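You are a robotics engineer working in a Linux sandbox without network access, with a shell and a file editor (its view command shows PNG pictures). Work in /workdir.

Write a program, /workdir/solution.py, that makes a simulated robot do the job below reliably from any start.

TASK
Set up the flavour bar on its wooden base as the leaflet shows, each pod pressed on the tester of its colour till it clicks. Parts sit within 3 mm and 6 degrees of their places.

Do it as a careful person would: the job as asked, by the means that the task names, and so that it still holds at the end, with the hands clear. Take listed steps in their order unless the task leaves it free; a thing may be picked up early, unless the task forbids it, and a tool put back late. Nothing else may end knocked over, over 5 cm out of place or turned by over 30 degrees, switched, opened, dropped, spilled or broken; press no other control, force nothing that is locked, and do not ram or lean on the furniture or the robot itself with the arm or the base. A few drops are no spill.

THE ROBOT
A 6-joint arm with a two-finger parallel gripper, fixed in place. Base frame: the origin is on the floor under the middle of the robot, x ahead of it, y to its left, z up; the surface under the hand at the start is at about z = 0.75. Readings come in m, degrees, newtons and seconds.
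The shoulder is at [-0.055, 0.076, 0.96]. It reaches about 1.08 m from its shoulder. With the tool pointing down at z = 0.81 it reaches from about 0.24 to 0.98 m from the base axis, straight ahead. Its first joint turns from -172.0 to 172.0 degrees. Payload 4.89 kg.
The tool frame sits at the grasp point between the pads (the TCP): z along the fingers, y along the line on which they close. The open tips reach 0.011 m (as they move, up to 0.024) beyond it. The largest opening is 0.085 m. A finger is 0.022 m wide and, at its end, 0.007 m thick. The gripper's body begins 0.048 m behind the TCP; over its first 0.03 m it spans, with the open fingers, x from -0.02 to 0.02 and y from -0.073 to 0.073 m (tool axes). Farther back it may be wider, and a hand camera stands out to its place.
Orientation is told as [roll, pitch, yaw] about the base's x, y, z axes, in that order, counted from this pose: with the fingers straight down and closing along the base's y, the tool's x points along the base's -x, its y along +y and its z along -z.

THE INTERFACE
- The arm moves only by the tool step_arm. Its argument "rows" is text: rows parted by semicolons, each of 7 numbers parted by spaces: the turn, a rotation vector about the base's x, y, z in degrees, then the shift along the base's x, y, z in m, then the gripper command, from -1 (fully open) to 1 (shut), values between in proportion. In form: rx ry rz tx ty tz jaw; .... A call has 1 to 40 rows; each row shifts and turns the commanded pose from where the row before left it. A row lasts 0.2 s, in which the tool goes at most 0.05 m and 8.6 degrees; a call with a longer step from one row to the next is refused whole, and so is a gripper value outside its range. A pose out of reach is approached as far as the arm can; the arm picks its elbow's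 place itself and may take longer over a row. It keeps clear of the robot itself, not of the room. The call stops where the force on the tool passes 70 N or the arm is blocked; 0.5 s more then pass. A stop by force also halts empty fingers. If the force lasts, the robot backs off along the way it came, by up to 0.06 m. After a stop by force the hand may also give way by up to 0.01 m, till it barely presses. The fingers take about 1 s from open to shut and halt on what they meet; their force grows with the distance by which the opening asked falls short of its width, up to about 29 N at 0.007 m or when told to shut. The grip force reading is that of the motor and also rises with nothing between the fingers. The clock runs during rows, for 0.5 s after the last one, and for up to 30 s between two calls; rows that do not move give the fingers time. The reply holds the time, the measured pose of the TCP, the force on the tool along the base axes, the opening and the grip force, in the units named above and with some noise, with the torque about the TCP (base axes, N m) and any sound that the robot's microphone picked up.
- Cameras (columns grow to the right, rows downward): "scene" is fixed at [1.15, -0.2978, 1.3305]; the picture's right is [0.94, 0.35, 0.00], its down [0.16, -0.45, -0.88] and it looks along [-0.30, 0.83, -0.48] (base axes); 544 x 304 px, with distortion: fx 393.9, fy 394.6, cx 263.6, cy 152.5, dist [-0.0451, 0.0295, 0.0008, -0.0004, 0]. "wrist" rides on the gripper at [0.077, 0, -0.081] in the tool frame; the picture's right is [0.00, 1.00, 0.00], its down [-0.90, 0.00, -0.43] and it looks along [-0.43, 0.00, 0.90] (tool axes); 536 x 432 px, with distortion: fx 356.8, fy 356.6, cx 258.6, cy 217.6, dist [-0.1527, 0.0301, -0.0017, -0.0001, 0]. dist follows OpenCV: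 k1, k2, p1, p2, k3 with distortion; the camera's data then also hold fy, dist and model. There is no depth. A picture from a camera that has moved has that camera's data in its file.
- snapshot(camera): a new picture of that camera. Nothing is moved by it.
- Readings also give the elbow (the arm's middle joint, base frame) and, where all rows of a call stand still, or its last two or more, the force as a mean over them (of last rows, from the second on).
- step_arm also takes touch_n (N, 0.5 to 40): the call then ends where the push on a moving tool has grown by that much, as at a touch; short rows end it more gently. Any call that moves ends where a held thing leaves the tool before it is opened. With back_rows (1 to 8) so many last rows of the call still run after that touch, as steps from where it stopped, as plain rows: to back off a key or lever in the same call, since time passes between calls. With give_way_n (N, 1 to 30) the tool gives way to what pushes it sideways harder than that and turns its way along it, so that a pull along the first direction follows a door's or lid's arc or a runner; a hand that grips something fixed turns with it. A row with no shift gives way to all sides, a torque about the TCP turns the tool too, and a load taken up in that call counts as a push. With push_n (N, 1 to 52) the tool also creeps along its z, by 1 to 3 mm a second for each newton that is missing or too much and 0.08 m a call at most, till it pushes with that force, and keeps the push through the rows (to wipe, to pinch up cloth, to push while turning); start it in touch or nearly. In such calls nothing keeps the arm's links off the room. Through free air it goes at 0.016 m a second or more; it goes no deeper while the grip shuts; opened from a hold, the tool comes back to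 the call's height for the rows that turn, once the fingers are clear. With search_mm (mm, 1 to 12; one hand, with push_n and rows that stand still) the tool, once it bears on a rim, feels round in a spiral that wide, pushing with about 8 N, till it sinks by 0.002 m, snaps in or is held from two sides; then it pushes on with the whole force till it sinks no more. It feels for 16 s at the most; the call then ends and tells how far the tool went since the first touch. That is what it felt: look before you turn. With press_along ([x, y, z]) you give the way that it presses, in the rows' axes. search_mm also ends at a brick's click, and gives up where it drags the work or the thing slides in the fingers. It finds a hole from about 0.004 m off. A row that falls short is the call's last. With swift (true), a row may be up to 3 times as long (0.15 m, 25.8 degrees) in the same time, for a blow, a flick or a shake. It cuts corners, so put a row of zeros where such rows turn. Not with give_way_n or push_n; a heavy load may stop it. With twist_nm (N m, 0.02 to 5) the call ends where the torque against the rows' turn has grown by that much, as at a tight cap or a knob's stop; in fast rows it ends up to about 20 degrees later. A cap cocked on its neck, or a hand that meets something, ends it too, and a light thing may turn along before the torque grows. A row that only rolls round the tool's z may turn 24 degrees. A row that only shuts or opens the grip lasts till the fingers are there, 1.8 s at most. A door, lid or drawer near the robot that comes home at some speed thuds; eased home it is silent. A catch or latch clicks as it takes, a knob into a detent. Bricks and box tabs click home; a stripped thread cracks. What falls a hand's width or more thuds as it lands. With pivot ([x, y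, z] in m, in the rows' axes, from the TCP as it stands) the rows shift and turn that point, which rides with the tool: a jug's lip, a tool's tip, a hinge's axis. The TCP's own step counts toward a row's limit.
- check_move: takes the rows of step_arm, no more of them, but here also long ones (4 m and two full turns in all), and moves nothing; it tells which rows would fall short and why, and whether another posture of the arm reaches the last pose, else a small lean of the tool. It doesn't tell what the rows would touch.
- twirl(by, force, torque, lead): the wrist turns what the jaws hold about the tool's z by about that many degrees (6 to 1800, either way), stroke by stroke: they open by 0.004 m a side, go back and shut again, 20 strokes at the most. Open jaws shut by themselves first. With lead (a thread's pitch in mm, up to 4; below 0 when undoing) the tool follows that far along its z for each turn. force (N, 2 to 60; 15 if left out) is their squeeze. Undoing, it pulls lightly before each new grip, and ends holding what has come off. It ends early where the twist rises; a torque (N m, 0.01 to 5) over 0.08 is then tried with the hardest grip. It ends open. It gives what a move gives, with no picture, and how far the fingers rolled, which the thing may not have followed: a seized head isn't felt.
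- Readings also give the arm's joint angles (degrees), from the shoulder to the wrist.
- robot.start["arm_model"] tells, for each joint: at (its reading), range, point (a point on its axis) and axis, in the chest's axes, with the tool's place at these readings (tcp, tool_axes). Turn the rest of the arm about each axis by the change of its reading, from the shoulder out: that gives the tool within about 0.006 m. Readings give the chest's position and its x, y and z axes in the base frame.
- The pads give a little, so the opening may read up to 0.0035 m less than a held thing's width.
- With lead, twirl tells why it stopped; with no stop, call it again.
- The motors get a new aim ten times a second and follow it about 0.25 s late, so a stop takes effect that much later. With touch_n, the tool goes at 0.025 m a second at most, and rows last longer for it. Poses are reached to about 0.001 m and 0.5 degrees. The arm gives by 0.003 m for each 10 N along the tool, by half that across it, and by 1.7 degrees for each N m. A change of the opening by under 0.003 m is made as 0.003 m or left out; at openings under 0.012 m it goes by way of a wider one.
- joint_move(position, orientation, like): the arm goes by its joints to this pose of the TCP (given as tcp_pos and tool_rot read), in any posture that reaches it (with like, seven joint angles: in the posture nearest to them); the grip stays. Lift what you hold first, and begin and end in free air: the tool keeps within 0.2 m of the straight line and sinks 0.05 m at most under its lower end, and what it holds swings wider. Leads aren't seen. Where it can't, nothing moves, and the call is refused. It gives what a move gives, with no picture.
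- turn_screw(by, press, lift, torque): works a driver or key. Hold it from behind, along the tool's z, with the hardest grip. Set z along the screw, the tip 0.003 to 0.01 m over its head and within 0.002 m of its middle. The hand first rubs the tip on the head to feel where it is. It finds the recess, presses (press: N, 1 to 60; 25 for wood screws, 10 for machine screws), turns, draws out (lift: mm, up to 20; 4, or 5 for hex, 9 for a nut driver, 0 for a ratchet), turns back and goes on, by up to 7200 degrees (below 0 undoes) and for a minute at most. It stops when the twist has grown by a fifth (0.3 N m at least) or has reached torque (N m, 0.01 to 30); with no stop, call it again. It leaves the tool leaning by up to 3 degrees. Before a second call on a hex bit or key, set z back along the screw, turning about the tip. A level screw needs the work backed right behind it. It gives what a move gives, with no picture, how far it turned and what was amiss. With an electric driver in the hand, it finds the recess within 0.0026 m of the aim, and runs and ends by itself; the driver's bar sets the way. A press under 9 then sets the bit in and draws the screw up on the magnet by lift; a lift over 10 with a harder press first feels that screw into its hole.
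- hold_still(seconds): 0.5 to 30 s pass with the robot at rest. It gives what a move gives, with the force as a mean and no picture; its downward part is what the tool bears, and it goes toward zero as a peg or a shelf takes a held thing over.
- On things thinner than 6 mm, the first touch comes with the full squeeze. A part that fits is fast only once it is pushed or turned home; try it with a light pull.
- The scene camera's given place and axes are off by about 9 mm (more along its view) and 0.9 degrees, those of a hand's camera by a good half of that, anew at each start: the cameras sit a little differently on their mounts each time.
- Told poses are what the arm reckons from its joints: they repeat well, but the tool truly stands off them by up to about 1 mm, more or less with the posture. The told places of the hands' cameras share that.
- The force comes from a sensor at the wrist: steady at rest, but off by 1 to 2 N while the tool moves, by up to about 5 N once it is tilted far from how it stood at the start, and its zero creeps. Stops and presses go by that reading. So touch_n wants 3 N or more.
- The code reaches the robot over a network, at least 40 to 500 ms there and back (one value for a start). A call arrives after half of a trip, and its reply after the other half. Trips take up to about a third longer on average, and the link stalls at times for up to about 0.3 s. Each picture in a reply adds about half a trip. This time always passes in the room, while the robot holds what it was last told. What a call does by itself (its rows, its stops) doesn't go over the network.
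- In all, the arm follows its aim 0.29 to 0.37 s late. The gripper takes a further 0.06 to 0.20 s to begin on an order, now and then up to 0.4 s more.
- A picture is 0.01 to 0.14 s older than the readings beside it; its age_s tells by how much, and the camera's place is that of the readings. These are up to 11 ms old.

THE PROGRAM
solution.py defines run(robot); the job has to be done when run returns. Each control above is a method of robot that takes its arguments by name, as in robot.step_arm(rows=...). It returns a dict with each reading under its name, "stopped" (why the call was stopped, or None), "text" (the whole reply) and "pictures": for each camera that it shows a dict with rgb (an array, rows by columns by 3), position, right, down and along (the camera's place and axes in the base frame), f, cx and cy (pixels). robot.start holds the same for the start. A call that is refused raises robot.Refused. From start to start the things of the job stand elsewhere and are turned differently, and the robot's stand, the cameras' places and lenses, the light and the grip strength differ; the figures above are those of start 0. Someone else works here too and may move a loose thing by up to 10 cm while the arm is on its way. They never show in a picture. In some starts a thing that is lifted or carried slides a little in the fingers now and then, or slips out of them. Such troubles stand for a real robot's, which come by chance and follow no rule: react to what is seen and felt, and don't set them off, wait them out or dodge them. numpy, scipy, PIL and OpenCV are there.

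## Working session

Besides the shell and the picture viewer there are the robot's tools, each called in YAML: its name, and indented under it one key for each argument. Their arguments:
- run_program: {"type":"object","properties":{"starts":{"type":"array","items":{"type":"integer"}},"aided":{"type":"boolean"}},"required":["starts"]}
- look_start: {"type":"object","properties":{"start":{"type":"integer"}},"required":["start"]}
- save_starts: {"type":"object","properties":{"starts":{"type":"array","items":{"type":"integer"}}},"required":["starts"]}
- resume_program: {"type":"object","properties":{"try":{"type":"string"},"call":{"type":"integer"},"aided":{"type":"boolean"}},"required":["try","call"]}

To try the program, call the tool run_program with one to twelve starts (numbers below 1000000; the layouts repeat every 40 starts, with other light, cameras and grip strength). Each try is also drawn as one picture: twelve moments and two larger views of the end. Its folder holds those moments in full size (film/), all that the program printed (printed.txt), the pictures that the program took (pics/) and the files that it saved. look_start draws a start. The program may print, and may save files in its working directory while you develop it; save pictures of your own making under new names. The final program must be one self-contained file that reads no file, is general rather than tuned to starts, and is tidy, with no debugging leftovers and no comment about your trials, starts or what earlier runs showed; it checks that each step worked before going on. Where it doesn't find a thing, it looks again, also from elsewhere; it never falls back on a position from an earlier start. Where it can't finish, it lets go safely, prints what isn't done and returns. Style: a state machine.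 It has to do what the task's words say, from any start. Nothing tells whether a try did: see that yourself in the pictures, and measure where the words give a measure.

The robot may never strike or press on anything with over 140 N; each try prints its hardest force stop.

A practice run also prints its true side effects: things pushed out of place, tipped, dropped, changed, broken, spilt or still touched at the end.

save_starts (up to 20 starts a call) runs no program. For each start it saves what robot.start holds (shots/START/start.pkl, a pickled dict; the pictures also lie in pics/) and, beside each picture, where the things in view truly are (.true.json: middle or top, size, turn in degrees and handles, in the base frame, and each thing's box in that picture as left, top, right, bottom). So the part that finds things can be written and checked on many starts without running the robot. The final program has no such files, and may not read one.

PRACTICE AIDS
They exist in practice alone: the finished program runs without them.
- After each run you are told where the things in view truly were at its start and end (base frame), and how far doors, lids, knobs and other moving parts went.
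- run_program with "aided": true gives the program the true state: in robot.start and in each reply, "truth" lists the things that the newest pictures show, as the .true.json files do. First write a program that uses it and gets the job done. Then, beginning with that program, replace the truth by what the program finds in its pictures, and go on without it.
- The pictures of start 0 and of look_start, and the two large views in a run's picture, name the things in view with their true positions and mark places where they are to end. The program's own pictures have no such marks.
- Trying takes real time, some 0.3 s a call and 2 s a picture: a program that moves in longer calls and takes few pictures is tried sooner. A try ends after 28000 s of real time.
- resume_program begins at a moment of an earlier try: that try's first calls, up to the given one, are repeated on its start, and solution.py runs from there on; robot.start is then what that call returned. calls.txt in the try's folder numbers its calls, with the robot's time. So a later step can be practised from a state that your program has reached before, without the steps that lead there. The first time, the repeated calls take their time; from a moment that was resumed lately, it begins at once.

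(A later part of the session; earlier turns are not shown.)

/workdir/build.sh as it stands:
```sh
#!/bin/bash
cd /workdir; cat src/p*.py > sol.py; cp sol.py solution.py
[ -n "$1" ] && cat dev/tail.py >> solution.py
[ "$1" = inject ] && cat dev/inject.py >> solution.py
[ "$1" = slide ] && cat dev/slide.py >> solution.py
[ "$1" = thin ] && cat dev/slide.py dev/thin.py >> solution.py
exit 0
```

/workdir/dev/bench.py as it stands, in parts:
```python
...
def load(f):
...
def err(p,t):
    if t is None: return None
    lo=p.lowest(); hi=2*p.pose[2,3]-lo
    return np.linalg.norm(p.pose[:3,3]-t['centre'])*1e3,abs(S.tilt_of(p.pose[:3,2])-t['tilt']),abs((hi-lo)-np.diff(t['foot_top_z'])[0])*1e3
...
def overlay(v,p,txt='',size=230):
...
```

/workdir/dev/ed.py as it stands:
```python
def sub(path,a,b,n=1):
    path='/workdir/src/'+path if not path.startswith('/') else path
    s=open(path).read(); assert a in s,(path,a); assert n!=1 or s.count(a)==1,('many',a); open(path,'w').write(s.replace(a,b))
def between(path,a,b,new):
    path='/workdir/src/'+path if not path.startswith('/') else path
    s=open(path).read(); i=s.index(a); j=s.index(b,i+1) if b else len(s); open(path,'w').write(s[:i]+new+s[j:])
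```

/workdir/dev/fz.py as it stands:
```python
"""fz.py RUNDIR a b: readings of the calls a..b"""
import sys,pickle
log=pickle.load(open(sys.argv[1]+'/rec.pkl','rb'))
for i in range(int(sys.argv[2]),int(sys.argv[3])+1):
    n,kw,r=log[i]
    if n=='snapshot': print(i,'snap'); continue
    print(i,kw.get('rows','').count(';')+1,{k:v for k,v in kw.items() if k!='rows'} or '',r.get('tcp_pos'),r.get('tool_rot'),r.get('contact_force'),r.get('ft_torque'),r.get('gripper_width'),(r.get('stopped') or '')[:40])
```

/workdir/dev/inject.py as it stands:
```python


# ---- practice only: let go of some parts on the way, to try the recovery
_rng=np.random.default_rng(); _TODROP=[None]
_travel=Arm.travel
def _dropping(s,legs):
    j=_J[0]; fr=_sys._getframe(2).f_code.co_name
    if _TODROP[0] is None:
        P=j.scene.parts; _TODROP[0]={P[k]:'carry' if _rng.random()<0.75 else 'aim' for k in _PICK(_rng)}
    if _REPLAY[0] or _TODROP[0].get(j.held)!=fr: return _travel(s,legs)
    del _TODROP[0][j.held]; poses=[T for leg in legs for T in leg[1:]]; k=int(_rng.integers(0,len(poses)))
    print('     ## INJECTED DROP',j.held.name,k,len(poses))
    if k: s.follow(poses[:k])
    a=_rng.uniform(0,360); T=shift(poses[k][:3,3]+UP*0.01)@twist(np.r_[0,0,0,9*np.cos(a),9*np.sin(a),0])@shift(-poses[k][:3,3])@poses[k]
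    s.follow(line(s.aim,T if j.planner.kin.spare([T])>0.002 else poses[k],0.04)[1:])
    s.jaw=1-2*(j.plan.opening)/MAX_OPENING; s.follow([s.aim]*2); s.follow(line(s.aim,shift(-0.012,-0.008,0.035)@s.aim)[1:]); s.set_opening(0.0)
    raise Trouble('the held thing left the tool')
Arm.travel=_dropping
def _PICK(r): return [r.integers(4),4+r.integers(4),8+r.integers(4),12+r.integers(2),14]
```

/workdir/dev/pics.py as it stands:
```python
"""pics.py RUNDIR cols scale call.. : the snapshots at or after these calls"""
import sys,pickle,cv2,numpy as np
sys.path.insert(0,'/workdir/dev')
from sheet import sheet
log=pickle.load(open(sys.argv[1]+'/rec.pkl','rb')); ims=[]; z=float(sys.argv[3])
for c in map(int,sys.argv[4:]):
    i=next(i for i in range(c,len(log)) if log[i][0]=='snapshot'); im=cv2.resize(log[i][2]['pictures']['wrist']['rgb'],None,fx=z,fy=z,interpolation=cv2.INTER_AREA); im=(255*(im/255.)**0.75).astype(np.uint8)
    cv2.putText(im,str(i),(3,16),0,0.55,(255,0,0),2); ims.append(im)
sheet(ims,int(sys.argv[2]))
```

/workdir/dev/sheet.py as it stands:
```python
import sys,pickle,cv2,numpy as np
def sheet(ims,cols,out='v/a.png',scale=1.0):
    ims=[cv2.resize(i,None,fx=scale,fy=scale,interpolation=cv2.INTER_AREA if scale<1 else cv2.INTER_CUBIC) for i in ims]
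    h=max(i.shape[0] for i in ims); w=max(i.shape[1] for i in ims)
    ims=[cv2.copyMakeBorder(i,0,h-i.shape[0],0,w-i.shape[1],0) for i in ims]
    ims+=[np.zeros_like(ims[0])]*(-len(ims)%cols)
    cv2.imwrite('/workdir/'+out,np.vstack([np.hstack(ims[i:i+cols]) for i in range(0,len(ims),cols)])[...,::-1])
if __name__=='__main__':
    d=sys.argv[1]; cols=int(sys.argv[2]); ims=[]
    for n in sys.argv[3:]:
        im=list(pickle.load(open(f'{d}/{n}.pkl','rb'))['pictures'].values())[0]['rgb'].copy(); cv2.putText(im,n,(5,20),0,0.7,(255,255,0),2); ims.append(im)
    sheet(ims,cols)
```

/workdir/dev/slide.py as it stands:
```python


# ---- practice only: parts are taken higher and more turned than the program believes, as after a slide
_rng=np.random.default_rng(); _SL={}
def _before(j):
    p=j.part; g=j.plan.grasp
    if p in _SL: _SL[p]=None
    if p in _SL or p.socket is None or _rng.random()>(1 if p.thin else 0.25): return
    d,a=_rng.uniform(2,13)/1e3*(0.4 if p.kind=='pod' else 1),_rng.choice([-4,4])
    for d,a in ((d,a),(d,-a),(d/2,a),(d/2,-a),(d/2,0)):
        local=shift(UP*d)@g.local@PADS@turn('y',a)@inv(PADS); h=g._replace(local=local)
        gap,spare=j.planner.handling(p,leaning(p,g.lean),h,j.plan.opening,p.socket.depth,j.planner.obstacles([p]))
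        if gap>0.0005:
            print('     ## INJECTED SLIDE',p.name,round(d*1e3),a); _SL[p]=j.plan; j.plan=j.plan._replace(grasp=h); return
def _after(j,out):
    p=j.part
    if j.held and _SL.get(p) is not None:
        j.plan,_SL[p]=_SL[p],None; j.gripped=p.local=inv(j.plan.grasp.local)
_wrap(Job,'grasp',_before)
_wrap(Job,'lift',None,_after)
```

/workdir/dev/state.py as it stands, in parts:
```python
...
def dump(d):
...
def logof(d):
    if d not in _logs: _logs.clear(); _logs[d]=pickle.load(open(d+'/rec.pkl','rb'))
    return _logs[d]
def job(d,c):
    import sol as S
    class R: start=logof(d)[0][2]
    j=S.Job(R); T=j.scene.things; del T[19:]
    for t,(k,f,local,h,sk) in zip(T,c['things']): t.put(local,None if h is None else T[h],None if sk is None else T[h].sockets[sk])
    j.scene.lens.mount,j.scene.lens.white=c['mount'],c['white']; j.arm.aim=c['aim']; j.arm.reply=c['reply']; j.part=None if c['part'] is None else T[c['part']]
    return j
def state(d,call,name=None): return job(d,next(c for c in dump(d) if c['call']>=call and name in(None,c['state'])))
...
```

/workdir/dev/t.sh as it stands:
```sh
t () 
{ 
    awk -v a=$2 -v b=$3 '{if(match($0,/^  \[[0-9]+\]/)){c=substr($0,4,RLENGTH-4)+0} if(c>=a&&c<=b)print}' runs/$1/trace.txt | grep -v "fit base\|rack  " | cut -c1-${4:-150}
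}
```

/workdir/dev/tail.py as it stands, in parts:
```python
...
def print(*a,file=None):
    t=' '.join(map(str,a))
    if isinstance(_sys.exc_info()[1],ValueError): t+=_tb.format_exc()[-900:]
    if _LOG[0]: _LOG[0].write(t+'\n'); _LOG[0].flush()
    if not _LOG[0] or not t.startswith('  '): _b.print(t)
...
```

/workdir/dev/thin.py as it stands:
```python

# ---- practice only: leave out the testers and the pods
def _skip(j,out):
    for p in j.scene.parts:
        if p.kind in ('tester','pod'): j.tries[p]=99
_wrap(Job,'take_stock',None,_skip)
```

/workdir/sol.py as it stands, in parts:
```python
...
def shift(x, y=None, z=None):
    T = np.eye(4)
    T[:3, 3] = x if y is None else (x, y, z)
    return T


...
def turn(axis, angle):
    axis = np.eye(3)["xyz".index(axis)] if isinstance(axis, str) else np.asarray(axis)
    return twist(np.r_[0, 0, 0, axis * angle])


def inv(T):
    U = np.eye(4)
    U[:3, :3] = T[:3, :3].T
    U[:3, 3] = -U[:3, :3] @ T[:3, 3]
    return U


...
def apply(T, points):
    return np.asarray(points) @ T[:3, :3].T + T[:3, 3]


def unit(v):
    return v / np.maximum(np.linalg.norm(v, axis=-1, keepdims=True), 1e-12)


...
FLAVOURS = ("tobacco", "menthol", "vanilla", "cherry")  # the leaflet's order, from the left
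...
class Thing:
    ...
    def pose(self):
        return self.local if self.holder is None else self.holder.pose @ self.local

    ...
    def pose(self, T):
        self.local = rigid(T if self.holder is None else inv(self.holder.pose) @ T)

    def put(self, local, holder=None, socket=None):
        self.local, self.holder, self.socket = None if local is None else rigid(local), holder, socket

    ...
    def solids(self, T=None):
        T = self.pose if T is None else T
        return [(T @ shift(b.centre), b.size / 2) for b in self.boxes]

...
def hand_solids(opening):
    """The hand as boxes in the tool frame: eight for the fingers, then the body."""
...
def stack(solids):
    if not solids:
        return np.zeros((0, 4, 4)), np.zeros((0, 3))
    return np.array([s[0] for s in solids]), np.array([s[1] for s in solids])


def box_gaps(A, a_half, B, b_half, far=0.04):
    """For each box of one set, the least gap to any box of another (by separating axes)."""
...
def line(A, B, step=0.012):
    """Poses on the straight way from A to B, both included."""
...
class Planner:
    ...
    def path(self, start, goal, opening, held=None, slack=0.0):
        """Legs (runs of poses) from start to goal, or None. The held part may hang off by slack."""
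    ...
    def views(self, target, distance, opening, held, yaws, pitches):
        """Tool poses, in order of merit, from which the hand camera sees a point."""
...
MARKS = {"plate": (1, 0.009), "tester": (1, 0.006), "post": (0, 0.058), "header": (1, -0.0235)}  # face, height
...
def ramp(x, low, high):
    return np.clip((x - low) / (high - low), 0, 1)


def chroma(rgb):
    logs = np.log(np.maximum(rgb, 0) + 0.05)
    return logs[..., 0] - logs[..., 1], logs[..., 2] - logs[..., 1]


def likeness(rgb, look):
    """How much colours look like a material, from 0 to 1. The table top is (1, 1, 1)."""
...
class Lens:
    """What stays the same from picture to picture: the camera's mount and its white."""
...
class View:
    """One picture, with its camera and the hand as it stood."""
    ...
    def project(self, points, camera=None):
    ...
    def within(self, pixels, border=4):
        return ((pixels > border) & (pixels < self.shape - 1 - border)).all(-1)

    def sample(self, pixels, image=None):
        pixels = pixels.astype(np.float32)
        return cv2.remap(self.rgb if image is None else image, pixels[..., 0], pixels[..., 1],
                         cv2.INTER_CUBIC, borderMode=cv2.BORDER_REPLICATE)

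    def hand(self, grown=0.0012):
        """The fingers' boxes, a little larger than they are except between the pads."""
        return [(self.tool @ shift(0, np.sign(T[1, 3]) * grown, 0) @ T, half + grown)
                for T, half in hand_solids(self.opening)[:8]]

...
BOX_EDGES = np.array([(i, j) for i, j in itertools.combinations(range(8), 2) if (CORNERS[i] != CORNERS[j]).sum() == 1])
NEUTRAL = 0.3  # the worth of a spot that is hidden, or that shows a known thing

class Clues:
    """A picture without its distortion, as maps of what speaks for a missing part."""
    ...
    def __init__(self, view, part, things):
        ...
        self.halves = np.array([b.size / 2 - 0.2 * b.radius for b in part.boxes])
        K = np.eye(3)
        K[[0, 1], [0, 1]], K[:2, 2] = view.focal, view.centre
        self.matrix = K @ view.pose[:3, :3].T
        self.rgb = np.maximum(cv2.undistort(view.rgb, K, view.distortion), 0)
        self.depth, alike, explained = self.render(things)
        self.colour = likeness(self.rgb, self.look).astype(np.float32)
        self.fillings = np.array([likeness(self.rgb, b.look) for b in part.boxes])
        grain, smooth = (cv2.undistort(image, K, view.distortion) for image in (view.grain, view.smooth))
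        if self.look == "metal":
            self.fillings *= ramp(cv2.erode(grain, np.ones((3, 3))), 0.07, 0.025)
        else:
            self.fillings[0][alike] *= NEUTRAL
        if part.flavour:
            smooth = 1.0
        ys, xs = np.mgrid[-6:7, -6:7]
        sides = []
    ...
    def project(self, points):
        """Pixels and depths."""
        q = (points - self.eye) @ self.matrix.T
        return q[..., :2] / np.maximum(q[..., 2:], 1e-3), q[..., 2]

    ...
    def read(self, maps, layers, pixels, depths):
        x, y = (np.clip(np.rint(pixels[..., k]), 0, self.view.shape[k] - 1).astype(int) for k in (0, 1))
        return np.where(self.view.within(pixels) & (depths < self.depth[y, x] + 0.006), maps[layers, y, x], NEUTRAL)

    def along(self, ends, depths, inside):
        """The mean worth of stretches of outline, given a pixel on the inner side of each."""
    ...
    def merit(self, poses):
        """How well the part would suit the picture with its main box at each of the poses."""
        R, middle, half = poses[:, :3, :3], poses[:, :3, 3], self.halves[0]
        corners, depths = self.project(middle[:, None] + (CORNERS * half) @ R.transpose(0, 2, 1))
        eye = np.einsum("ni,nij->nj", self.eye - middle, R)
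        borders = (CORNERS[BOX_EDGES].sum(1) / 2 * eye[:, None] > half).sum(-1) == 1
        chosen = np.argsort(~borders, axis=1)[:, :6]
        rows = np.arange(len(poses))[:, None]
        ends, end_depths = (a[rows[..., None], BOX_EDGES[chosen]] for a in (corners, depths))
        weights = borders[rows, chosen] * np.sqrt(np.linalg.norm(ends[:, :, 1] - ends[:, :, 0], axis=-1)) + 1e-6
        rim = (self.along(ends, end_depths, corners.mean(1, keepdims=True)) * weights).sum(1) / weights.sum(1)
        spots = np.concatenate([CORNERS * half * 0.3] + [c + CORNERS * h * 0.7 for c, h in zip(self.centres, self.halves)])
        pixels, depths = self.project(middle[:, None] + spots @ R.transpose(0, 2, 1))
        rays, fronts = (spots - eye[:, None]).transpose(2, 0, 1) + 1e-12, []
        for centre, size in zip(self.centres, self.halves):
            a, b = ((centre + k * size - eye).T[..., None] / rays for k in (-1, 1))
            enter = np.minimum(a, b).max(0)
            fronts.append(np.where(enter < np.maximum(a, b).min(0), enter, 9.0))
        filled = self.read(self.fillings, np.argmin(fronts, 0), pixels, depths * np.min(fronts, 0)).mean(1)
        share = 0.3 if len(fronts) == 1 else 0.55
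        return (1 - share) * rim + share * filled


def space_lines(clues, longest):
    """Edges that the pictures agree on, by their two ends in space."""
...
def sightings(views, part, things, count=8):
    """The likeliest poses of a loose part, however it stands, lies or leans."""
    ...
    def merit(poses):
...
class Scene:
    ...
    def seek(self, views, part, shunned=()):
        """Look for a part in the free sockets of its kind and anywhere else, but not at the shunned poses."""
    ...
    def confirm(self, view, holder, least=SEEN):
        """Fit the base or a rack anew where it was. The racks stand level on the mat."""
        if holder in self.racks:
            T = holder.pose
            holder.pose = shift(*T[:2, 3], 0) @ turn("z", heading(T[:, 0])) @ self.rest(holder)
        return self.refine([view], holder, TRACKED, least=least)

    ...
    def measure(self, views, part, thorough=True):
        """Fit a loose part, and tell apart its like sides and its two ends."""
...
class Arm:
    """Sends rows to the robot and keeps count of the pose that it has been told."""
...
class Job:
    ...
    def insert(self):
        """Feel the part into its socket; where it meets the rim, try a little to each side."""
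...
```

```bash
cd /workdir && export OMP_NUM_THREADS=1 && cat > dev/hbench.py <<'E'
import sys,pickle,time; sys.path[:0]=['/workdir','/workdir/dev']
import sol as S, numpy as np
from bench import err
cases=pickle.load(open('/workdir/dev/hcases.pkl','rb')); k,n=map(int,sys.argv[1:3]); out=[]
for d,call,sc,vs,t in cases[k::n]:
    p=sc.parts[-1]; p.put(None); sc.hand.put(vs[-1].tool)
    for h in sc.racks+[sc.base]:
        for v in [v for v in vs if v.within(v.project(h.pose[:3,3]),120)][:1]: sc.confirm(v,h)
    inview=sum(v.within(v.project(np.array(t['centre'])),15) for v in vs)
    sg=S.sightings(vs,p,sc.things); e=[np.linalg.norm(T[:3,3]-t['centre'])<0.012 for m,T in sg]
    true=max([m for (m,T),x in zip(sg,e) if x],default=0); false=max([m for (m,T) in sg if np.linalg.norm(T[:3,3]-t['centre'])>0.06],default=0)
    sc.seek(vs,p); r='e%.0f/%.0f'%err(p,t)[:2] if p.known else 'none'
    out.append('%s.%s v%d T%.2f F%.2f %s'%(d[6:8]+'_'+d.split('start')[1],call,inview,true,false,r))
print(' | '.join(out))
E
(python3 dev/hbench.py 0 2 & python3 dev/hbench.py 1 2; wait) 2>&1 | tail -5
python3 - <<'E'
import sys; sys.path.insert(0,'dev')
from ed import *
F='p3x_finder.py'
sub(F,'''NEUTRAL = 0.3 ''','''STRIPE = np.array([[(end * x, 0.0019, end * MARKS["header"][1]) for x in np.linspace(0.069, -0.069, 12)]
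                   for end in (1, -1)])  # the flavours' colours along the header, upright and upside down
NEUTRAL = 0.3 ''')
sub(F,'''        grain, smooth = (cv2''','''        self.flavours = np.array([likeness(self.rgb, f) for f in FLAVOURS]) if part.kind == "header" else None
        grain, smooth = (cv2''')
sub(F,'''        share = 0.3 if len(fronts) == 1 else 0.55
        return (1 - share) * rim + share * filled
''','''        if self.flavours is not None:
            return 0.55 * rim + 0.15 * filled + 0.3 * self.striped(poses, eye)
        share = 0.3 if len(fronts) == 1 else 0.55
        return (1 - share) * rim + share * filled

    def striped(self, poses, eye):
        """How well the header's stripe shows on the face that is turned to the eye."""
        facing = poses[:, :3, :3] * np.c_[np.sign(eye[:, [1, 1]]), np.ones(len(eye))][:, None]
        pixels, depths = self.project(poses[:, None, None, :3, 3] + STRIPE @ facing.transpose(0, 2, 1)[:, None])
        shown = self.read(self.flavours, np.arange(12) // 3, pixels, depths).mean(-1).max(-1)
        return NEUTRAL + (shown - NEUTRAL) * ramp(abs(unit(eye)[:, 1]), 0.1, 0.3)
''')
E
./build.sh; echo; (python3 dev/hbench.py 0 2 & python3 dev/hbench.py 1 2; wait) 2>&1 | tail -5
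```

```text
20_16.435 v3 T0.51 F0.00 e21/39 | 20_16.488 v3 T0.62 F0.00 e2/2 | 20_54.473 v3 T0.55 F0.46 e1/1 | 20_8.609 v3 T0.51 F0.51 e59/14 | 20_8.665 v3 T0.63 F0.00 e1/2 | 20_8.705 v3 T0.72 F0.00 e2/2 | 21_8.218 v3 T0.61 F0.56 e1/0 | 24_3.266 v3 T0.56 F0.56 e1/1 | 24_36.385 v3 T0.63 F0.00 e2/0 | 26_1.757 v3 T0.51 F0.00 e1/0 | 26_11.677 v3 T0.61 F0.00 e2/20 | 26_27.810 v3 T0.60 F0.00 e1/1 | 26_27.940 v3 T0.58 F0.00 e1/1 | 26_27.1056 v3 T0.55 F0.00 e1/2 | 26_27.1127 v3 T0.51 F0.00 e11/0 | 26_38.664 v3 T0.57 F0.47 e3/9 | 26_38.727 v3 T0.00 F0.50 e106/0 | 26_38.871 v3 T0.00 F0.52 none
20_16.413 v3 T0.63 F0.00 e2/2 | 20_16.455 v3 T0.66 F0.00 e2/0 | 20_3.553 v3 T0.62 F0.00 e4/106 | 20_8.471 v3 T0.00 F0.52 e89/18 | 20_8.645 v3 T0.64 F0.00 e4/5 | 20_8.685 v3 T0.71 F0.00 e2/2 | 21_0.378 v3 T0.59 F0.00 e1/1 | 24_21.238 v3 T0.63 F0.00 e1/0 | 24_36.224 v3 T0.55 F0.50 e0/0 | 24_36.435 v3 T0.69 F0.00 e2/1 | 26_10.567 v3 T0.62 F0.00 e2/0 | 26_12.563 v3 T0.71 F0.00 e2/1 | 26_27.920 v3 T0.58 F0.00 e1/1 | 26_27.960 v3 T0.64 F0.00 e1/1 | 26_27.1087 v3 T0.59 F0.00 e1/1 | 26_38.643 v3 T0.63 F0.00 e2/7 | 26_38.707 v3 T0.57 F0.00 e3/11 | 26_38.760 v3 T0.62 F0.00 e2/0 | 26_44.586 v3 T0.00 F0.44 e246/31

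20_16.435 v3 T0.57 F0.00 e2/0 | 20_16.488 v3 T0.62 F0.00 e2/3 | 20_54.473 v3 T0.51 F0.00 e1/1 | 20_8.609 v3 T0.45 F0.40 e3/2 | 20_8.665 v3 T0.68 F0.00 e1/2 | 20_8.705 v3 T0.68 F0.00 e2/2 | 21_8.218 v3 T0.50 F0.42 e1/0 | 24_3.266 v3 T0.53 F0.42 e1/1 | 24_36.385 v3 T0.65 F0.00 e2/0 | 26_1.757 v3 T0.44 F0.00 e1/0 | 26_11.677 v3 T0.70 F0.00 e2/20 | 26_27.810 v3 T0.69 F0.00 e1/1 | 26_27.940 v3 T0.68 F0.00 e1/1 | 26_27.1056 v3 T0.65 F0.00 e1/2 | 26_27.1127 v3 T0.61 F0.00 e1/2 | 26_38.664 v3 T0.58 F0.37 e3/2 | 26_38.727 v3 T0.60 F0.00 e2/1 | 26_38.871 v3 T0.42 F0.40 none
20_16.413 v3 T0.66 F0.00 e2/2 | 20_16.455 v3 T0.75 F0.00 e2/0 | 20_3.553 v3 T0.56 F0.00 e1/107 | 20_8.471 v3 T0.00 F0.41 none | 20_8.645 v3 T0.62 F0.00 e2/2 | 20_8.685 v3 T0.70 F0.00 e2/2 | 21_0.378 v3 T0.46 F0.34 e1/1 | 24_21.238 v3 T0.64 F0.00 e1/0 | 24_36.224 v3 T0.54 F0.00 e0/0 | 24_36.435 v3 T0.77 F0.00 e2/1 | 26_10.567 v3 T0.56 F0.00 e2/0 | 26_12.563 v3 T0.78 F0.00 e2/1 | 26_27.920 v3 T0.67 F0.00 e1/1 | 26_27.960 v3 T0.73 F0.00 e1/1 | 26_27.1087 v3 T0.67 F0.00 e1/1 | 26_38.643 v3 T0.63 F0.00 e2/3 | 26_38.707 v3 T0.59 F0.00 e3/3 | 26_38.760 v3 T0.71 F0.00 e2/0 | 26_44.586 v3 T0.00 F0.37 none
```

```bash
cd /workdir && export OMP_NUM_THREADS=1 && cat > /tmp/hs.py <<'E'
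import sys,pickle,time; sys.path[:0]=['/workdir','/workdir/dev']
import sol as S, numpy as np, cv2
from bench import overlay
from sheet import sheet
np.set_printoptions(suppress=True,precision=2,linewidth=200)
cases=pickle.load(open('/workdir/dev/hcases.pkl','rb')); ims=[]
for d,call,sc,vs,t in cases:
    tag='%s.%s'%(d[6:8]+'_'+d.split('start')[1],call)
    if tag not in sys.argv[1:]: continue
    p=sc.parts[-1]; p.put(None); sc.hand.put(vs[-1].tool)
    for h in sc.racks+[sc.base]:
        for v in [v for v in vs if v.within(v.project(h.pose[:3,3]),120)][:1]: sc.confirm(v,h)
    C=[S.Clues(v,p,sc.things) for v in vs]
    # best pose near the truth
    opts=[S.shift(np.array(t['centre']))@S.turn('z',t['yaw']+dy)@S.turn('x',s*t['tilt'])@S.turn('y',r) for s in (1,-1) for dy in range(-10,11,2) for r in range(-40,41,2)]
    m=np.mean([c.merit(np.array(opts)) for c in C],0); p.put(opts[m.argmax()]); r=sc.measure(vs,p)
    T=p.pose[None]; print(tag,t,'\n  fit %.2f/%.2f'%(r[0].score,r[1]),p.pose[:3,3]*1e3,'merit',[round(float(c.merit(T)[0]),2) for c in C],'stripe',[round(float(c.striped(T,S.apply(S.inv(p.pose),c.eye)[None])[0]),2) for c in C],'lines',len(S.space_lines(C,0.17)))
    ims+=[overlay(v,p,tag,300) for v in vs]
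sheet(ims,6,scale=0.85)
E
python3 /tmp/hs.py 26_44.586 26_1.757 20_8.609 21_0.378 20_8.471 26_38.871
```

```text
20_8.471 {'name': 'header board', 'centre': [0.743, 0.587, 0.883], 'size': [0.17, 0.004, 0.06], 'yaw': -36.0, 'tilt': 22, 'foot_top_z': [0.823, 0.943]} 
  fit 0.79/1.14 [743.56 588.21 884.9 ] merit [0.41, 0.37, 0.35] stripe [0.02, 0.03, 0.24] lines 120
20_8.609 {'name': 'header board', 'centre': [0.741, 0.583, 0.851], 'size': [0.17, 0.004, 0.06], 'yaw': -36.0, 'tilt': 38, 'foot_top_z': [0.776, 0.926]} 
  fit 0.66/1.04 [744.8  587.52 850.3 ] merit [0.29, 0.26, 0.52] stripe [0.11, 0.16, 0.3] lines 120
21_0.378 {'name': 'header board', 'centre': [0.505, 0.47, 0.78], 'size': [0.17, 0.004, 0.06], 'yaw': 34.0, 'tilt': 0, 'foot_top_z': [0.75, 0.81]} 
  fit 0.86/1.47 [504.67 471.07 780.12] merit [0.57, 0.23, 0.46] stripe [0.3, 0.14, 0.06] lines 120
26_1.757 {'name': 'header board', 'centre': [0.811, 0.259, 0.783], 'size': [0.17, 0.004, 0.06], 'yaw': -108.0, 'tilt': 0, 'foot_top_z': [0.753, 0.813]} 
  fit 0.76/1.48 [811.01 258.52 782.14] merit [0.43, 0.36, 0.5] stripe [0.24, 0.3, 0.61] lines 120
26_38.871 {'name': 'header board', 'centre': [0.788, 0.43, 0.88], 'size': [0.17, 0.004, 0.06], 'yaw': 22.0, 'tilt': 18, 'foot_top_z': [0.825, 0.935]} 
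  fit 0.72/1.00 [786.61 431.14 880.17] merit [0.54, 0.46, 0.69] stripe [0.3, 0.81, 0.87] lines 120
26_44.586 {'name': 'header board', 'centre': [0.789, 0.308, 0.779], 'size': [0.17, 0.004, 0.06], 'yaw': 40.0, 'tilt': 121, 'foot_top_z': [0.752, 0.805]} 
  fit 0.88/1.19 [789.34 308.32 779.07] merit [0.49, 0.52, 0.29] stripe [1.0, 1.0, 0.35] lines 120
```

View /workdir/v/a.png

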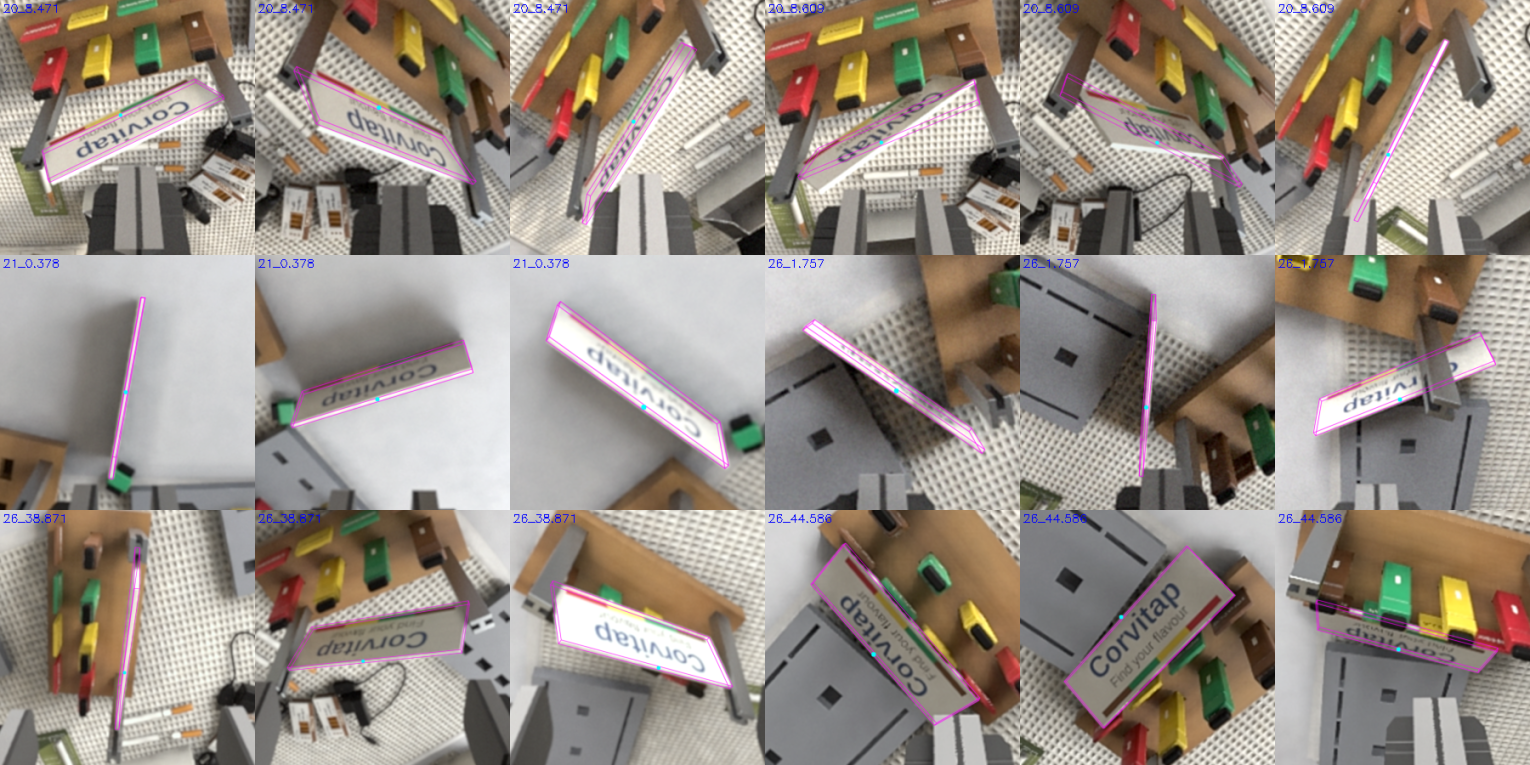

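```bash
cd /workdir && export OMP_NUM_THREADS=1 && cat > /tmp/hs2.py <<'E'
import sys,pickle,time; sys.path[:0]=['/workdir','/workdir/dev']
import sol as S, numpy as np, cv2
np.set_printoptions(suppress=True,precision=2,linewidth=200)
cases=pickle.load(open('/workdir/dev/hcases.pkl','rb'))
for d,call,sc,vs,t in cases:
    tag='%s.%s'%(d[6:8]+'_'+d.split('start')[1],call)
    if tag not in sys.argv[1:]: continue
    p=sc.parts[-1]; p.put(None); sc.hand.put(vs[-1].tool)
    for h in sc.racks+[sc.base]:
        for v in [v for v in vs if v.within(v.project(h.pose[:3,3]),120)][:1]: sc.confirm(v,h)
    C=[S.Clues(v,p,sc.things) for v in vs]
    opts=[S.shift(np.array(t['centre']))@S.turn('z',t['yaw']+dy)@S.turn('x',s*t['tilt'])@S.turn('y',r) for s in (1,-1) for dy in range(-10,11,2) for r in range(-40,41,2)]
    m=np.mean([c.merit(np.array(opts)) for c in C],0); p.put(opts[m.argmax()]); r=sc.measure(vs,p); T=p.pose
    for v,c in zip(vs,C):
        px=v.project(S.apply(T,[(x,0,z) for x in (-0.08,0.08) for z in (-0.015,0,0.015)])); col=np.median(v.sample(px[None])[0],0)
        cor,dep=c.project(S.apply(T,[(-.085,0,-.03),(.085,0,-.03),(.085,0,.03),(-.085,0,.03)])); ends=np.stack([cor,np.roll(cor,-1,0)],1)
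        print(tag,col,np.hypot(*S.chroma(col)).round(2),'white',S.likeness(col,'white').round(2),'edges',c.along(ends,np.stack([dep,np.roll(dep,-1)],1),cor.mean(0)),'smooth',v.sample(px[None],v.smooth)[0])
    L=S.space_lines(C,0.17); loc=S.apply(S.inv(T),L); on=(abs(loc[...,1])<0.008).all(1)&(abs(loc[...,0])<0.095).all(1)&(abs(loc[...,2])<0.04).all(1)
    print('  lines on it',np.nonzero(on)[0],(loc[on]*1e3).round().reshape(-1,6)[:6].tolist())
E
python3 /tmp/hs2.py 26_44.586 20_8.471 26_38.871
```

```text
20_8.471 [0.87 0.84 0.77] 0.09 white 1.0 edges [0.19 0.26 0.52 0.39] smooth [1. 1. 1. 1. 1. 1.]
20_8.471 [0.77 0.76 0.71] 0.06 white 1.0 edges [0.17 0.37 0.51 0.26] smooth [1.   1.   0.82 1.   1.   1.  ]
20_8.471 [0.91 0.87 0.8 ] 0.09 white 1.0 edges [0.35 0.27 0.12 0.3 ] smooth [1. 1. 1. 1. 1. 1.]
  lines on it [  5  14  30  34  36  38  41  47  72  82 114] [[-68.0, -7.0, 29.0, 78.0, -4.0, 36.0], [-74.0, -6.0, 32.0, 78.0, -3.0, 37.0], [73.0, -6.0, 20.0, 1.0, -7.0, 17.0], [73.0, -6.0, 20.0, 2.0, -8.0, 16.0], [73.0, -4.0, 35.0, -2.0, -5.0, 32.0], [73.0, -4.0, 37.0, -2.0, -5.0, 34.0]]
26_38.871 [0.96 0.92 0.85] 0.09 white 1.0 edges [0.6  0.6  0.17 0.2 ] smooth [0.71 1.   1.   1.   1.   1.  ]
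26_38.871 [0.57 0.5  0.43] 0.19 white 0.42 edges [0.14 0.19 0.39 0.27] smooth [1. 1. 1. 1. 1. 1.]
26_38.871 [1.27 1.32 1.28] 0.05 white 1.0 edges [0.21 0.33 0.44 0.39] smooth [1. 1. 1. 1. 1. 1.]
  lines on it [ 16  17  22  32  33  34  36  37  38  46  50  55  58  71  80  90  92  97 104 107 109 110 112 115 118] [[83.0, 2.0, -32.0, -75.0, 1.0, -32.0], [89.0, 2.0, -32.0, -30.0, 1.0, -32.0], [89.0, 1.0, -32.0, -29.0, 0.0, -34.0], [83.0, 1.0, -32.0, -76.0, -1.0, -29.0], [-50.0, -2.0, 30.0, 83.0, -2.0, 31.0], [-61.0, -0.0, -35.0, 48.0, 1.0, -33.0]]
26_44.586 [0.64 0.61 0.55] 0.11 white 0.71 edges [0.3  0.3  0.28 0.34] smooth [1. 1. 1. 1. 1. 1.]
26_44.586 [0.61 0.58 0.51] 0.12 white 0.61 edges [0.28 0.45 0.28 0.47] smooth [1. 1. 1. 1. 1. 1.]
26_44.586 [0.61 0.58 0.52] 0.11 white 0.62 edges [0.26 0.42 0.08 0.19] smooth [0.92 1.   1.   1.   1.   1.  ]
  lines on it [] []
```

```bash
cd /workdir && export OMP_NUM_THREADS=1 && cat > /tmp/hs3.py <<'E'
import sys; sys.path[:0]=['/workdir','/workdir/dev']
from state import *
import sol as S
np.set_printoptions(suppress=True,precision=2,linewidth=200)
d='runs/026_start44'; D=dump(d); k=int(sys.argv[1])
for a,b in list(zip(D,D[1:]))[k::2]:
    if a['state']!='search' or a['part']!=18: continue
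    for c in range(a['call'],b['call'],6):
        j=job(d,a); vs=views(j,d,c,3); sc=j.scene; p=j.part; p.put(None); sc.hand.put(vs[-1].tool)
        n=sum(v.within(v.project(np.array([0.789,0.308,0.779])),15) for v in vs)
        sg=S.sightings(vs,p,sc.things); sc.seek(vs,p); print(c,'in view',n,'best %.2f'%sg[0][0] if sg else None,p.known and p.pose[:3,3]*1e3,flush=True)
E
(python3 /tmp/hs3.py 0 & python3 /tmp/hs3.py 1; wait) 2>&1 | sort -n | paste - - | cut -c1-160
```

```text
586 in view 3 best 0.37 False	599 in view 3 best 0.39 False
605 in view 1 best 0.35 False	618 in view 3 best 0.45 [789.33 308.19 779.04]
624 in view 1 best 0.34 False	637 in view 3 best 0.37 False
650 in view 3 best 0.38 False	656 in view 1 best 0.34 False
669 in view 3 best 0.45 [789.34 308.19 778.94]	675 in view 1 best 0.34 False
691 in view 1 best 0.36 False	704 in view 1 best 0.37 False
717 in view 1 best 0.35 False	730 in view 1 best 0.36 False
743 in view 1 best 0.36 False	756 in view 1 best 0.36 False
769 in view 1 best 0.36 False	782 in view 1 best 0.36 False
```

```bash
cd /workdir && export OMP_NUM_THREADS=1 && python3 - <<'E'
import sys; sys.path.insert(0,'dev')
from ed import *
F='p3x_finder.py'
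sub(F,'0.55 * rim + 0.15 * filled + 0.3 * self.striped','0.5 * rim + 0.12 * filled + 0.38 * self.striped')
sub(F,'''        self.flavours = np.array([likeness(self.rgb, f) for f in FLAVOURS]) if part.kind == "header" else None
''','''        vivid = self.rgb ** 1.6  # a narrow stripe pales in the blur
        self.flavours = np.array([likeness(vivid, f) for f in FLAVOURS]) if part.kind == "header" else None
''')
E
./build.sh; (python3 dev/hbench.py 0 2 & python3 dev/hbench.py 1 2; wait) 2>&1 | tail -5; (python3 /tmp/hs3.py 0 & python3 /tmp/hs3.py 1; wait) 2>&1 | sort -n | paste - - - | cut -c1-160
```

```text
20_16.435 v3 T0.65 F0.00 e2/0 | 20_16.488 v3 T0.68 F0.00 e2/2 | 20_54.473 v3 T0.52 F0.00 e2/1 | 20_8.609 v3 T0.49 F0.37 e5/4 | 20_8.665 v3 T0.70 F0.00 e1/2 | 20_8.705 v3 T0.71 F0.00 e2/2 | 21_8.218 v3 T0.57 F0.40 e1/0 | 24_3.266 v3 T0.58 F0.38 e1/1 | 24_36.385 v3 T0.66 F0.00 e2/0 | 26_1.757 v3 T0.46 F0.35 e1/0 | 26_11.677 v3 T0.72 F0.00 e2/20 | 26_27.810 v3 T0.72 F0.00 e1/1 | 26_27.940 v3 T0.71 F0.00 e1/1 | 26_27.1056 v3 T0.68 F0.00 e1/2 | 26_27.1127 v3 T0.65 F0.00 e1/2 | 26_38.664 v3 T0.65 F0.00 e3/2 | 26_38.727 v3 T0.64 F0.00 e2/1 | 26_38.871 v3 T0.46 F0.38 e2/0
20_16.413 v3 T0.73 F0.00 e2/2 | 20_16.455 v3 T0.78 F0.00 e2/0 | 20_3.553 v3 T0.61 F0.00 e2/106 | 20_8.471 v3 T0.45 F0.41 e6/0 | 20_8.645 v3 T0.67 F0.00 e2/3 | 20_8.685 v3 T0.73 F0.00 e2/2 | 21_0.378 v3 T0.51 F0.34 e1/1 | 24_21.238 v3 T0.72 F0.00 e1/0 | 24_36.224 v3 T0.55 F0.00 e0/0 | 24_36.435 v3 T0.80 F0.00 e2/1 | 26_10.567 v3 T0.56 F0.00 e2/0 | 26_12.563 v3 T0.81 F0.00 e2/1 | 26_27.920 v3 T0.70 F0.00 e1/1 | 26_27.960 v3 T0.76 F0.00 e1/1 | 26_27.1087 v3 T0.70 F0.00 e1/1 | 26_38.643 v3 T0.69 F0.00 e2/3 | 26_38.707 v3 T0.65 F0.00 e3/3 | 26_38.760 v3 T0.74 F0.00 e2/0 | 26_44.586 v3 T0.00 F0.36 none
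586 in view 3 best 0.36 False	599 in view 3 best 0.37 False	605 in view 1 best 0.34 False
618 in view 3 best 0.50 [789.29 308.19 779.04]	624 in view 1 best 0.33 False	637 in view 3 best 0.36 False
650 in view 3 best 0.37 False	656 in view 1 best 0.34 False	669 in view 3 best 0.50 [789.31 308.19 779.01]
675 in view 1 best 0.32 False	691 in view 1 best 0.34 False	704 in view 1 best 0.35 False
717 in view 1 best 0.34 False	730 in view 1 best 0.35 False	743 in view 1 best 0.35 False
756 in view 1 best 0.35 False	769 in view 1 best 0.35 False	782 in view 1 best 0.34 False
```

```bash
cd /workdir && export OMP_NUM_THREADS=1 && . dev/t.sh; t 026_start27 1056 1150 | grep -v "fit \|measure" | cut -c1-110 | head -60; python3 dev/fz.py runs/026_start27 1070 1076 | cut -c1-220; t 026_start38 649 690 | grep -v "fit " | cut -c1-110 | head -40; python3 dev/pics.py runs/026_start38 3 0.9 650 657 665 680 688 728
```

```text
  [1056] SEARCH header
       seek header True [686.7 401.7 754.6] up [-0.1 10.  -0.1] None
  [1062] INSPECT header
  [1068] CHOOSE_GRASP header
  [1068] CHOOSE_STOP header
  [1070] NUDGE header
       grip 0.0
header: the hand has met something on its way
  [1072] RECOVER header
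  [1073] INSPECT header
  [1079] CHOOSE_GRASP header
  [1079] CHOOSE_STOP header
  [1081] NUDGE header
       grip 0.0
       feel 4.0 True left 6.4  F [-0.3, 0.6, 0.3]
       push 5.0 moved [-23.4  -6.   -0.5] F [1.3, 1.6, 4.4]
  [1087] SEARCH header
       seek header True [662.8 394.6 754.5] up [  0.1 -10.   -0. ] None
  [1093] INSPECT header
  [1099] CHOOSE_GRASP header
  [1099] CHOOSE_STOP header
  [1101] NUDGE header
       grip 0.0
       feel 4.0 True left 6.1  F [-0.6, 0.8, 0.7]
       push 5.0 moved [24.9  0.4  0.3] F [-2.8, 1.0, 5.0]
  [1107] SEARCH header
       seek header True [686.  394.4 753.7] up [  0.2 -10.   -0. ] None
  [1113] INSPECT header
  [1119] CHOOSE_GRASP header
  [1119] CHOOSE_STOP header
  [1121] NUDGE header
       grip 0.0
       feel 4.0 True left 6.5  F [-0.2, 0.8, -0.1]
       push 5.0 moved [18.8 17.4  0.5] F [-2.9, -1.6, 5.8]
  [1127] SEARCH header
       seek header True [701.  421.  755.4] up [ 0.1 10.   0.1] None
  [1133] INSPECT header
  [1139] CHOOSE_GRASP header
  [1139] CHOOSE_STOP header
  [1141] NUDGE header
       grip 0.0
       feel 4.0 False left 0.8  F [-0.4, 1.1, 0.0]
       feel 5.0 True left 5.4  F [-0.4, 0.6, -0.1]
  [1148] SEARCH header
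       seek header True [707.5 412.4 755.3] up [-0.1 10.  -0.1] None
1070 1  [0.4773, 0.3493, 1.0517] [0.2, 9.9, 36.3] [0.0, 0.1, 0.1] [0.03, 0.02, 0.04] 0.0 
1071 12  [0.7867, 0.4295, 0.8279] [-2.3, -3.4, 103.2] [-8.8, -1.9, 41.4] [1.89, -0.26, 0.19] 0.0 
1072 5  [0.7839, 0.428, 0.8542] [0.0, 0.0, 102.6] [-0.3, 0.5, -0.5] [-0.04, -0.04, 0.02] 0.0 
1073 10  [0.6818, 0.3979, 0.9678] [0.2, 4.9, 40.3] [-0.1, 0.6, 0.0] [-0.04, -0.01, 0.04] 0.0 
1074 snap
1075 8  [0.6267, 0.3957, 0.9595] [-0.2, -9.9, 5.3] [-0.3, 1.0, -0.2] [-0.08, -0.05, -0.01] 0.0 
1076 snap
  [649] INSPECT header
       measure header 2 views 0.88/1.47 [835.8 318.8 768.6] up [ 0.  -8.9  4.5]
       measure header 3 views 0.86/1.44 [836.  318.7 768.3] up [ 0.  -9.   4.5]
  [655] CHOOSE_GRASP header
       plan cost 12.2 w60 open66 tilt 27/87 lean 0.0 at [-57.4 -20.9   0. ] goal base 
  [655] APPROACH header
  [658] GRASP header
       feel 5.0 True left 8.4  F [-0.4, 0.3, 0.0]
       grip 0.0
header: the fingers did not close on it
  [663] RECOVER header
  [664] SEARCH header
       seek header True [832.7 329.4 767.2] up [ 0.1 -7.9  6.1] None
  [670] INSPECT header
       measure header 2 views 0.68/1.09 [827.6 338.7 753.3] up [  0. -10.   0.]
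       measure header 3 views 0.54/0.94 [827.8 338.8 753.2] up [ -0. -10.  -0.]
       seek header True [832.9 329.  767.4] up [0. 8. 6.] None
       measure header 3 views 0.84/1.37 [833.3 328.2 768.9] up [0.  8.7 4.9]
  [676] CHOOSE_GRASP header
  [676] CHOOSE_STOP header
       plan cost 24.0 w60 open66 tilt 35/20 lean 0.0 at [-1.  22.6  0. ] goal None 
  [678] APPROACH header
  [681] GRASP header
       feel 5.0 True left 8.7  F [0.3, -1.2, 2.4]
       grip 0.0
header: the fingers did not close on it
  [686] RECOVER header
  [687] SEARCH header
       seek header True [832.3 334.5 769.1] up [0.  7.6 6.5] None
```

View /workdir/v/a.png

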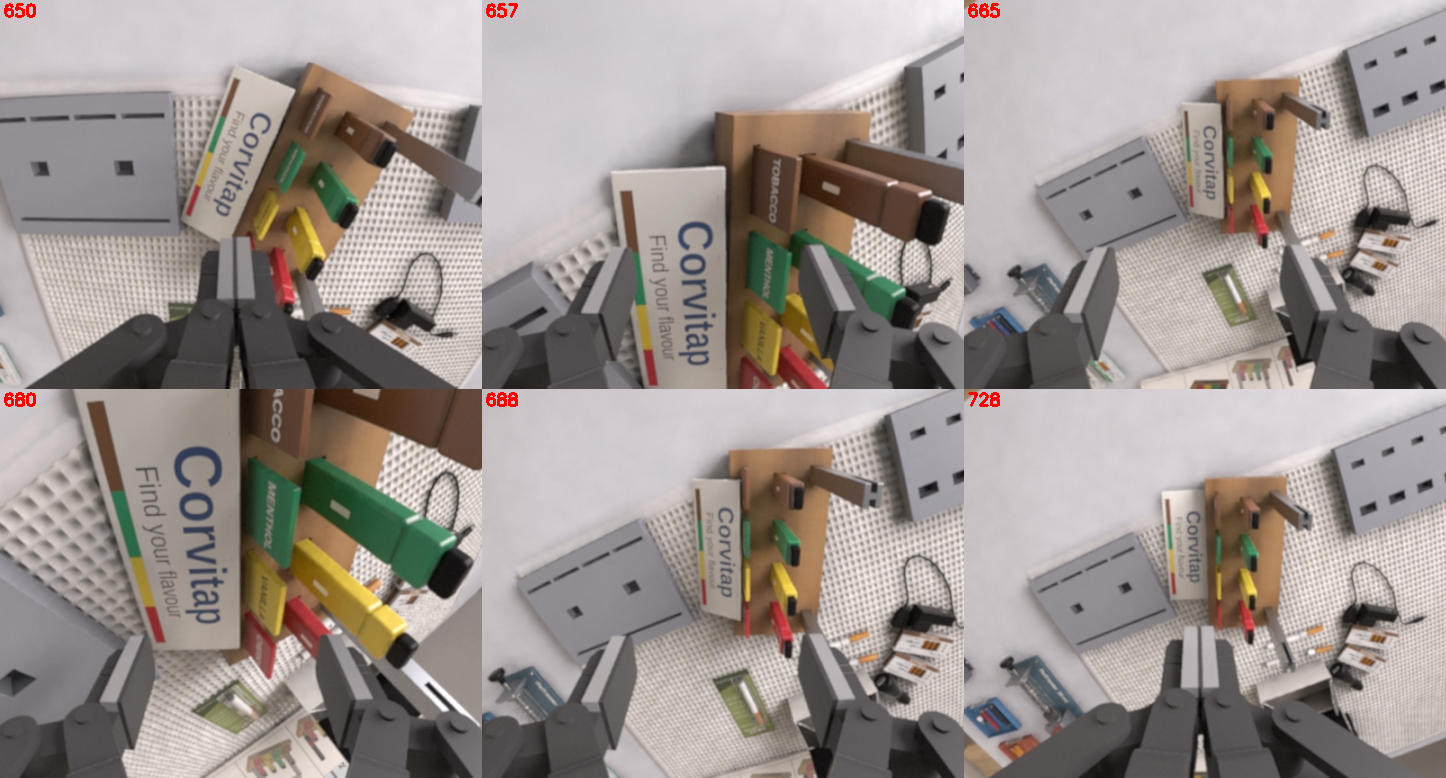

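```bash
cd /workdir && export OMP_NUM_THREADS=1 && cat > /tmp/hit.py <<'E'
import sys; sys.path[:0]=['/workdir','/workdir/dev']
from state import *
import sol as S
np.set_printoptions(suppress=True,precision=1,linewidth=200)
d='runs/026_start27'; j=state(d,1072,'recover'); log=logof(d); j.arm.reply=log[1071][2]; T=j.arm.pose
print(log[1071][1]['rows'].split(';')[-3:], log[1071][2]['stopped'])
H=S.hand_solids(0.0)
for t in j.scene.things:
    if t.known and t.kind!='hand':
        g=S.box_gaps(*S.stack([(T@P,h) for P,h in H]),*S.stack(t.solids()))
        if g.min()<0.02: print(t.name,'gap',g*1e3,'top in tool',S.apply(S.inv(T)@t.pose,S.UP*t.size[2]/2)*1e3,t.pose[:3,3]*1e3)
for i in (1069,1076):
    t=log[i][2].get('truth'); t=t['things'] if isinstance(t,dict) else t
    print(i,[(x['name'],x['centre'],x['tilt']) for x in t if 'post' in x['name'] or 'base' in x['name']])
print(j.scene.base.pose[:3,3]*1e3)
E
python3 /tmp/hit.py; grep -l "met something on" runs/0[12]*/trace.txt | wc -l;  grep -B3 "met something on" runs/0[12]*/trace.txt | grep "^runs.*  \[" | cut -c1-100
```

```text
['0.644805 -0.647881 6.042287 0.027935 0.007104 -0.022455 1.000000', '0.567564 -0.703722 6.043791 0.027935 0.007104 -0.022455 1.000000', '0.000000 0.000000 0.000000 0.000000 0.000000 0.000000 1.000000'] None
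post gap [33.5 33.9 34.1 34.8 26.6 27.6 27.3 28.2 27.7  9.9 40. ] top in tool [-57.6   6.9 -82.5] [765.9 478.9 835.8]
1069 [('flavour bar base', [0.673, 0.491, 0.764], 1), ('grooved post', [0.767, 0.478, 0.835], 1), ('grooved post', [0.598, 0.429, 0.833], 1)]
1076 [('flavour bar base', [0.673, 0.491, 0.764], 1), ('grooved post', [0.767, 0.478, 0.835], 1), ('grooved post', [0.598, 0.429, 0.833], 1)]
[671.5 491.1 776. ]
11
runs/015_start3/trace.txt-  [707] AIM menthol tester
runs/019_start54/trace.txt-  [84] AIM cherry plate
runs/019_start54/trace.txt-  [88] AIM cherry plate
runs/019_start54/trace.txt-  [92] AIM cherry plate
runs/019_start54/trace.txt-  [96] AIM cherry plate
runs/019_start54/trace.txt-  [100] AIM cherry plate
runs/019_start54/trace.txt-  [104] AIM cherry plate
runs/021_start21/trace.txt-  [100] SET_DOWN vanilla plate
runs/024_start36/trace.txt-  [214] SQUARE_UP header
runs/026_start27/trace.txt-  [1068] CHOOSE_STOP header
runs/026_start27/trace.txt-  [1070] NUDGE header
runs/026_start27/trace.txt-  [1160] CHOOSE_STOP header
runs/026_start27/trace.txt-  [1162] NUDGE header
```

```bash
cd /workdir && export OMP_NUM_THREADS=1 && ls runs/026_start27/film | head -30 | paste -sd' '; cat > /tmp/hv.py <<'E'
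import sys,glob,pickle; sys.path[:0]=['/workdir','/workdir/dev']
import sol as S,numpy as np,cv2
from sheet import sheet
ims=[]
for s in (0,3,7,12,20,27):
    st=pickle.load(open(f'/workdir/shots/{s}/start.pkl','rb'))
    class R: start=st
    a=S.Arm(R); v=S.View(st['pictures']['scene'],S.Lens(),a.pose,a.opening); z=5
    im=cv2.resize(st['pictures']['scene']['rgb'],None,fx=z,fy=z,interpolation=cv2.INTER_CUBIC); im=(255*(im/255.)**0.55).astype(np.uint8)
    for P,h in S.hand_solids(a.opening)[8:]:
        Q=np.rint((v.project(S.apply(a.pose@P,S.CORNERS*h))+0.5)*z).astype(int)
        for i,j in S.BOX_EDGES: cv2.line(im,tuple(map(int,Q[i])),tuple(map(int,Q[j])),(255,0,255),1)
    c=(v.project(S.apply(a.pose,(0.02,0,-0.08)))*z).astype(int); im=cv2.warpAffine(im,np.array([[1,0,230-c[0]],[0,1,230-c[1]]],float),(460,460))
    cv2.putText(im,str(S.apply(S.inv(a.pose),v.pose[:3,3]).round(2)),(3,16),0,0.5,(255,0,0),1); ims.append(im)
sheet(ims,3)
E
python3 /tmp/hv.py
```

```text
00_0s.png 01_60s.png 02_148s.png 03_252s.png 04_400s.png 05_620s.png 06_998s.png 07_1240s.png 08_1554s.png 09_1927s.png 10_2498s.png 11_2922s.png
```

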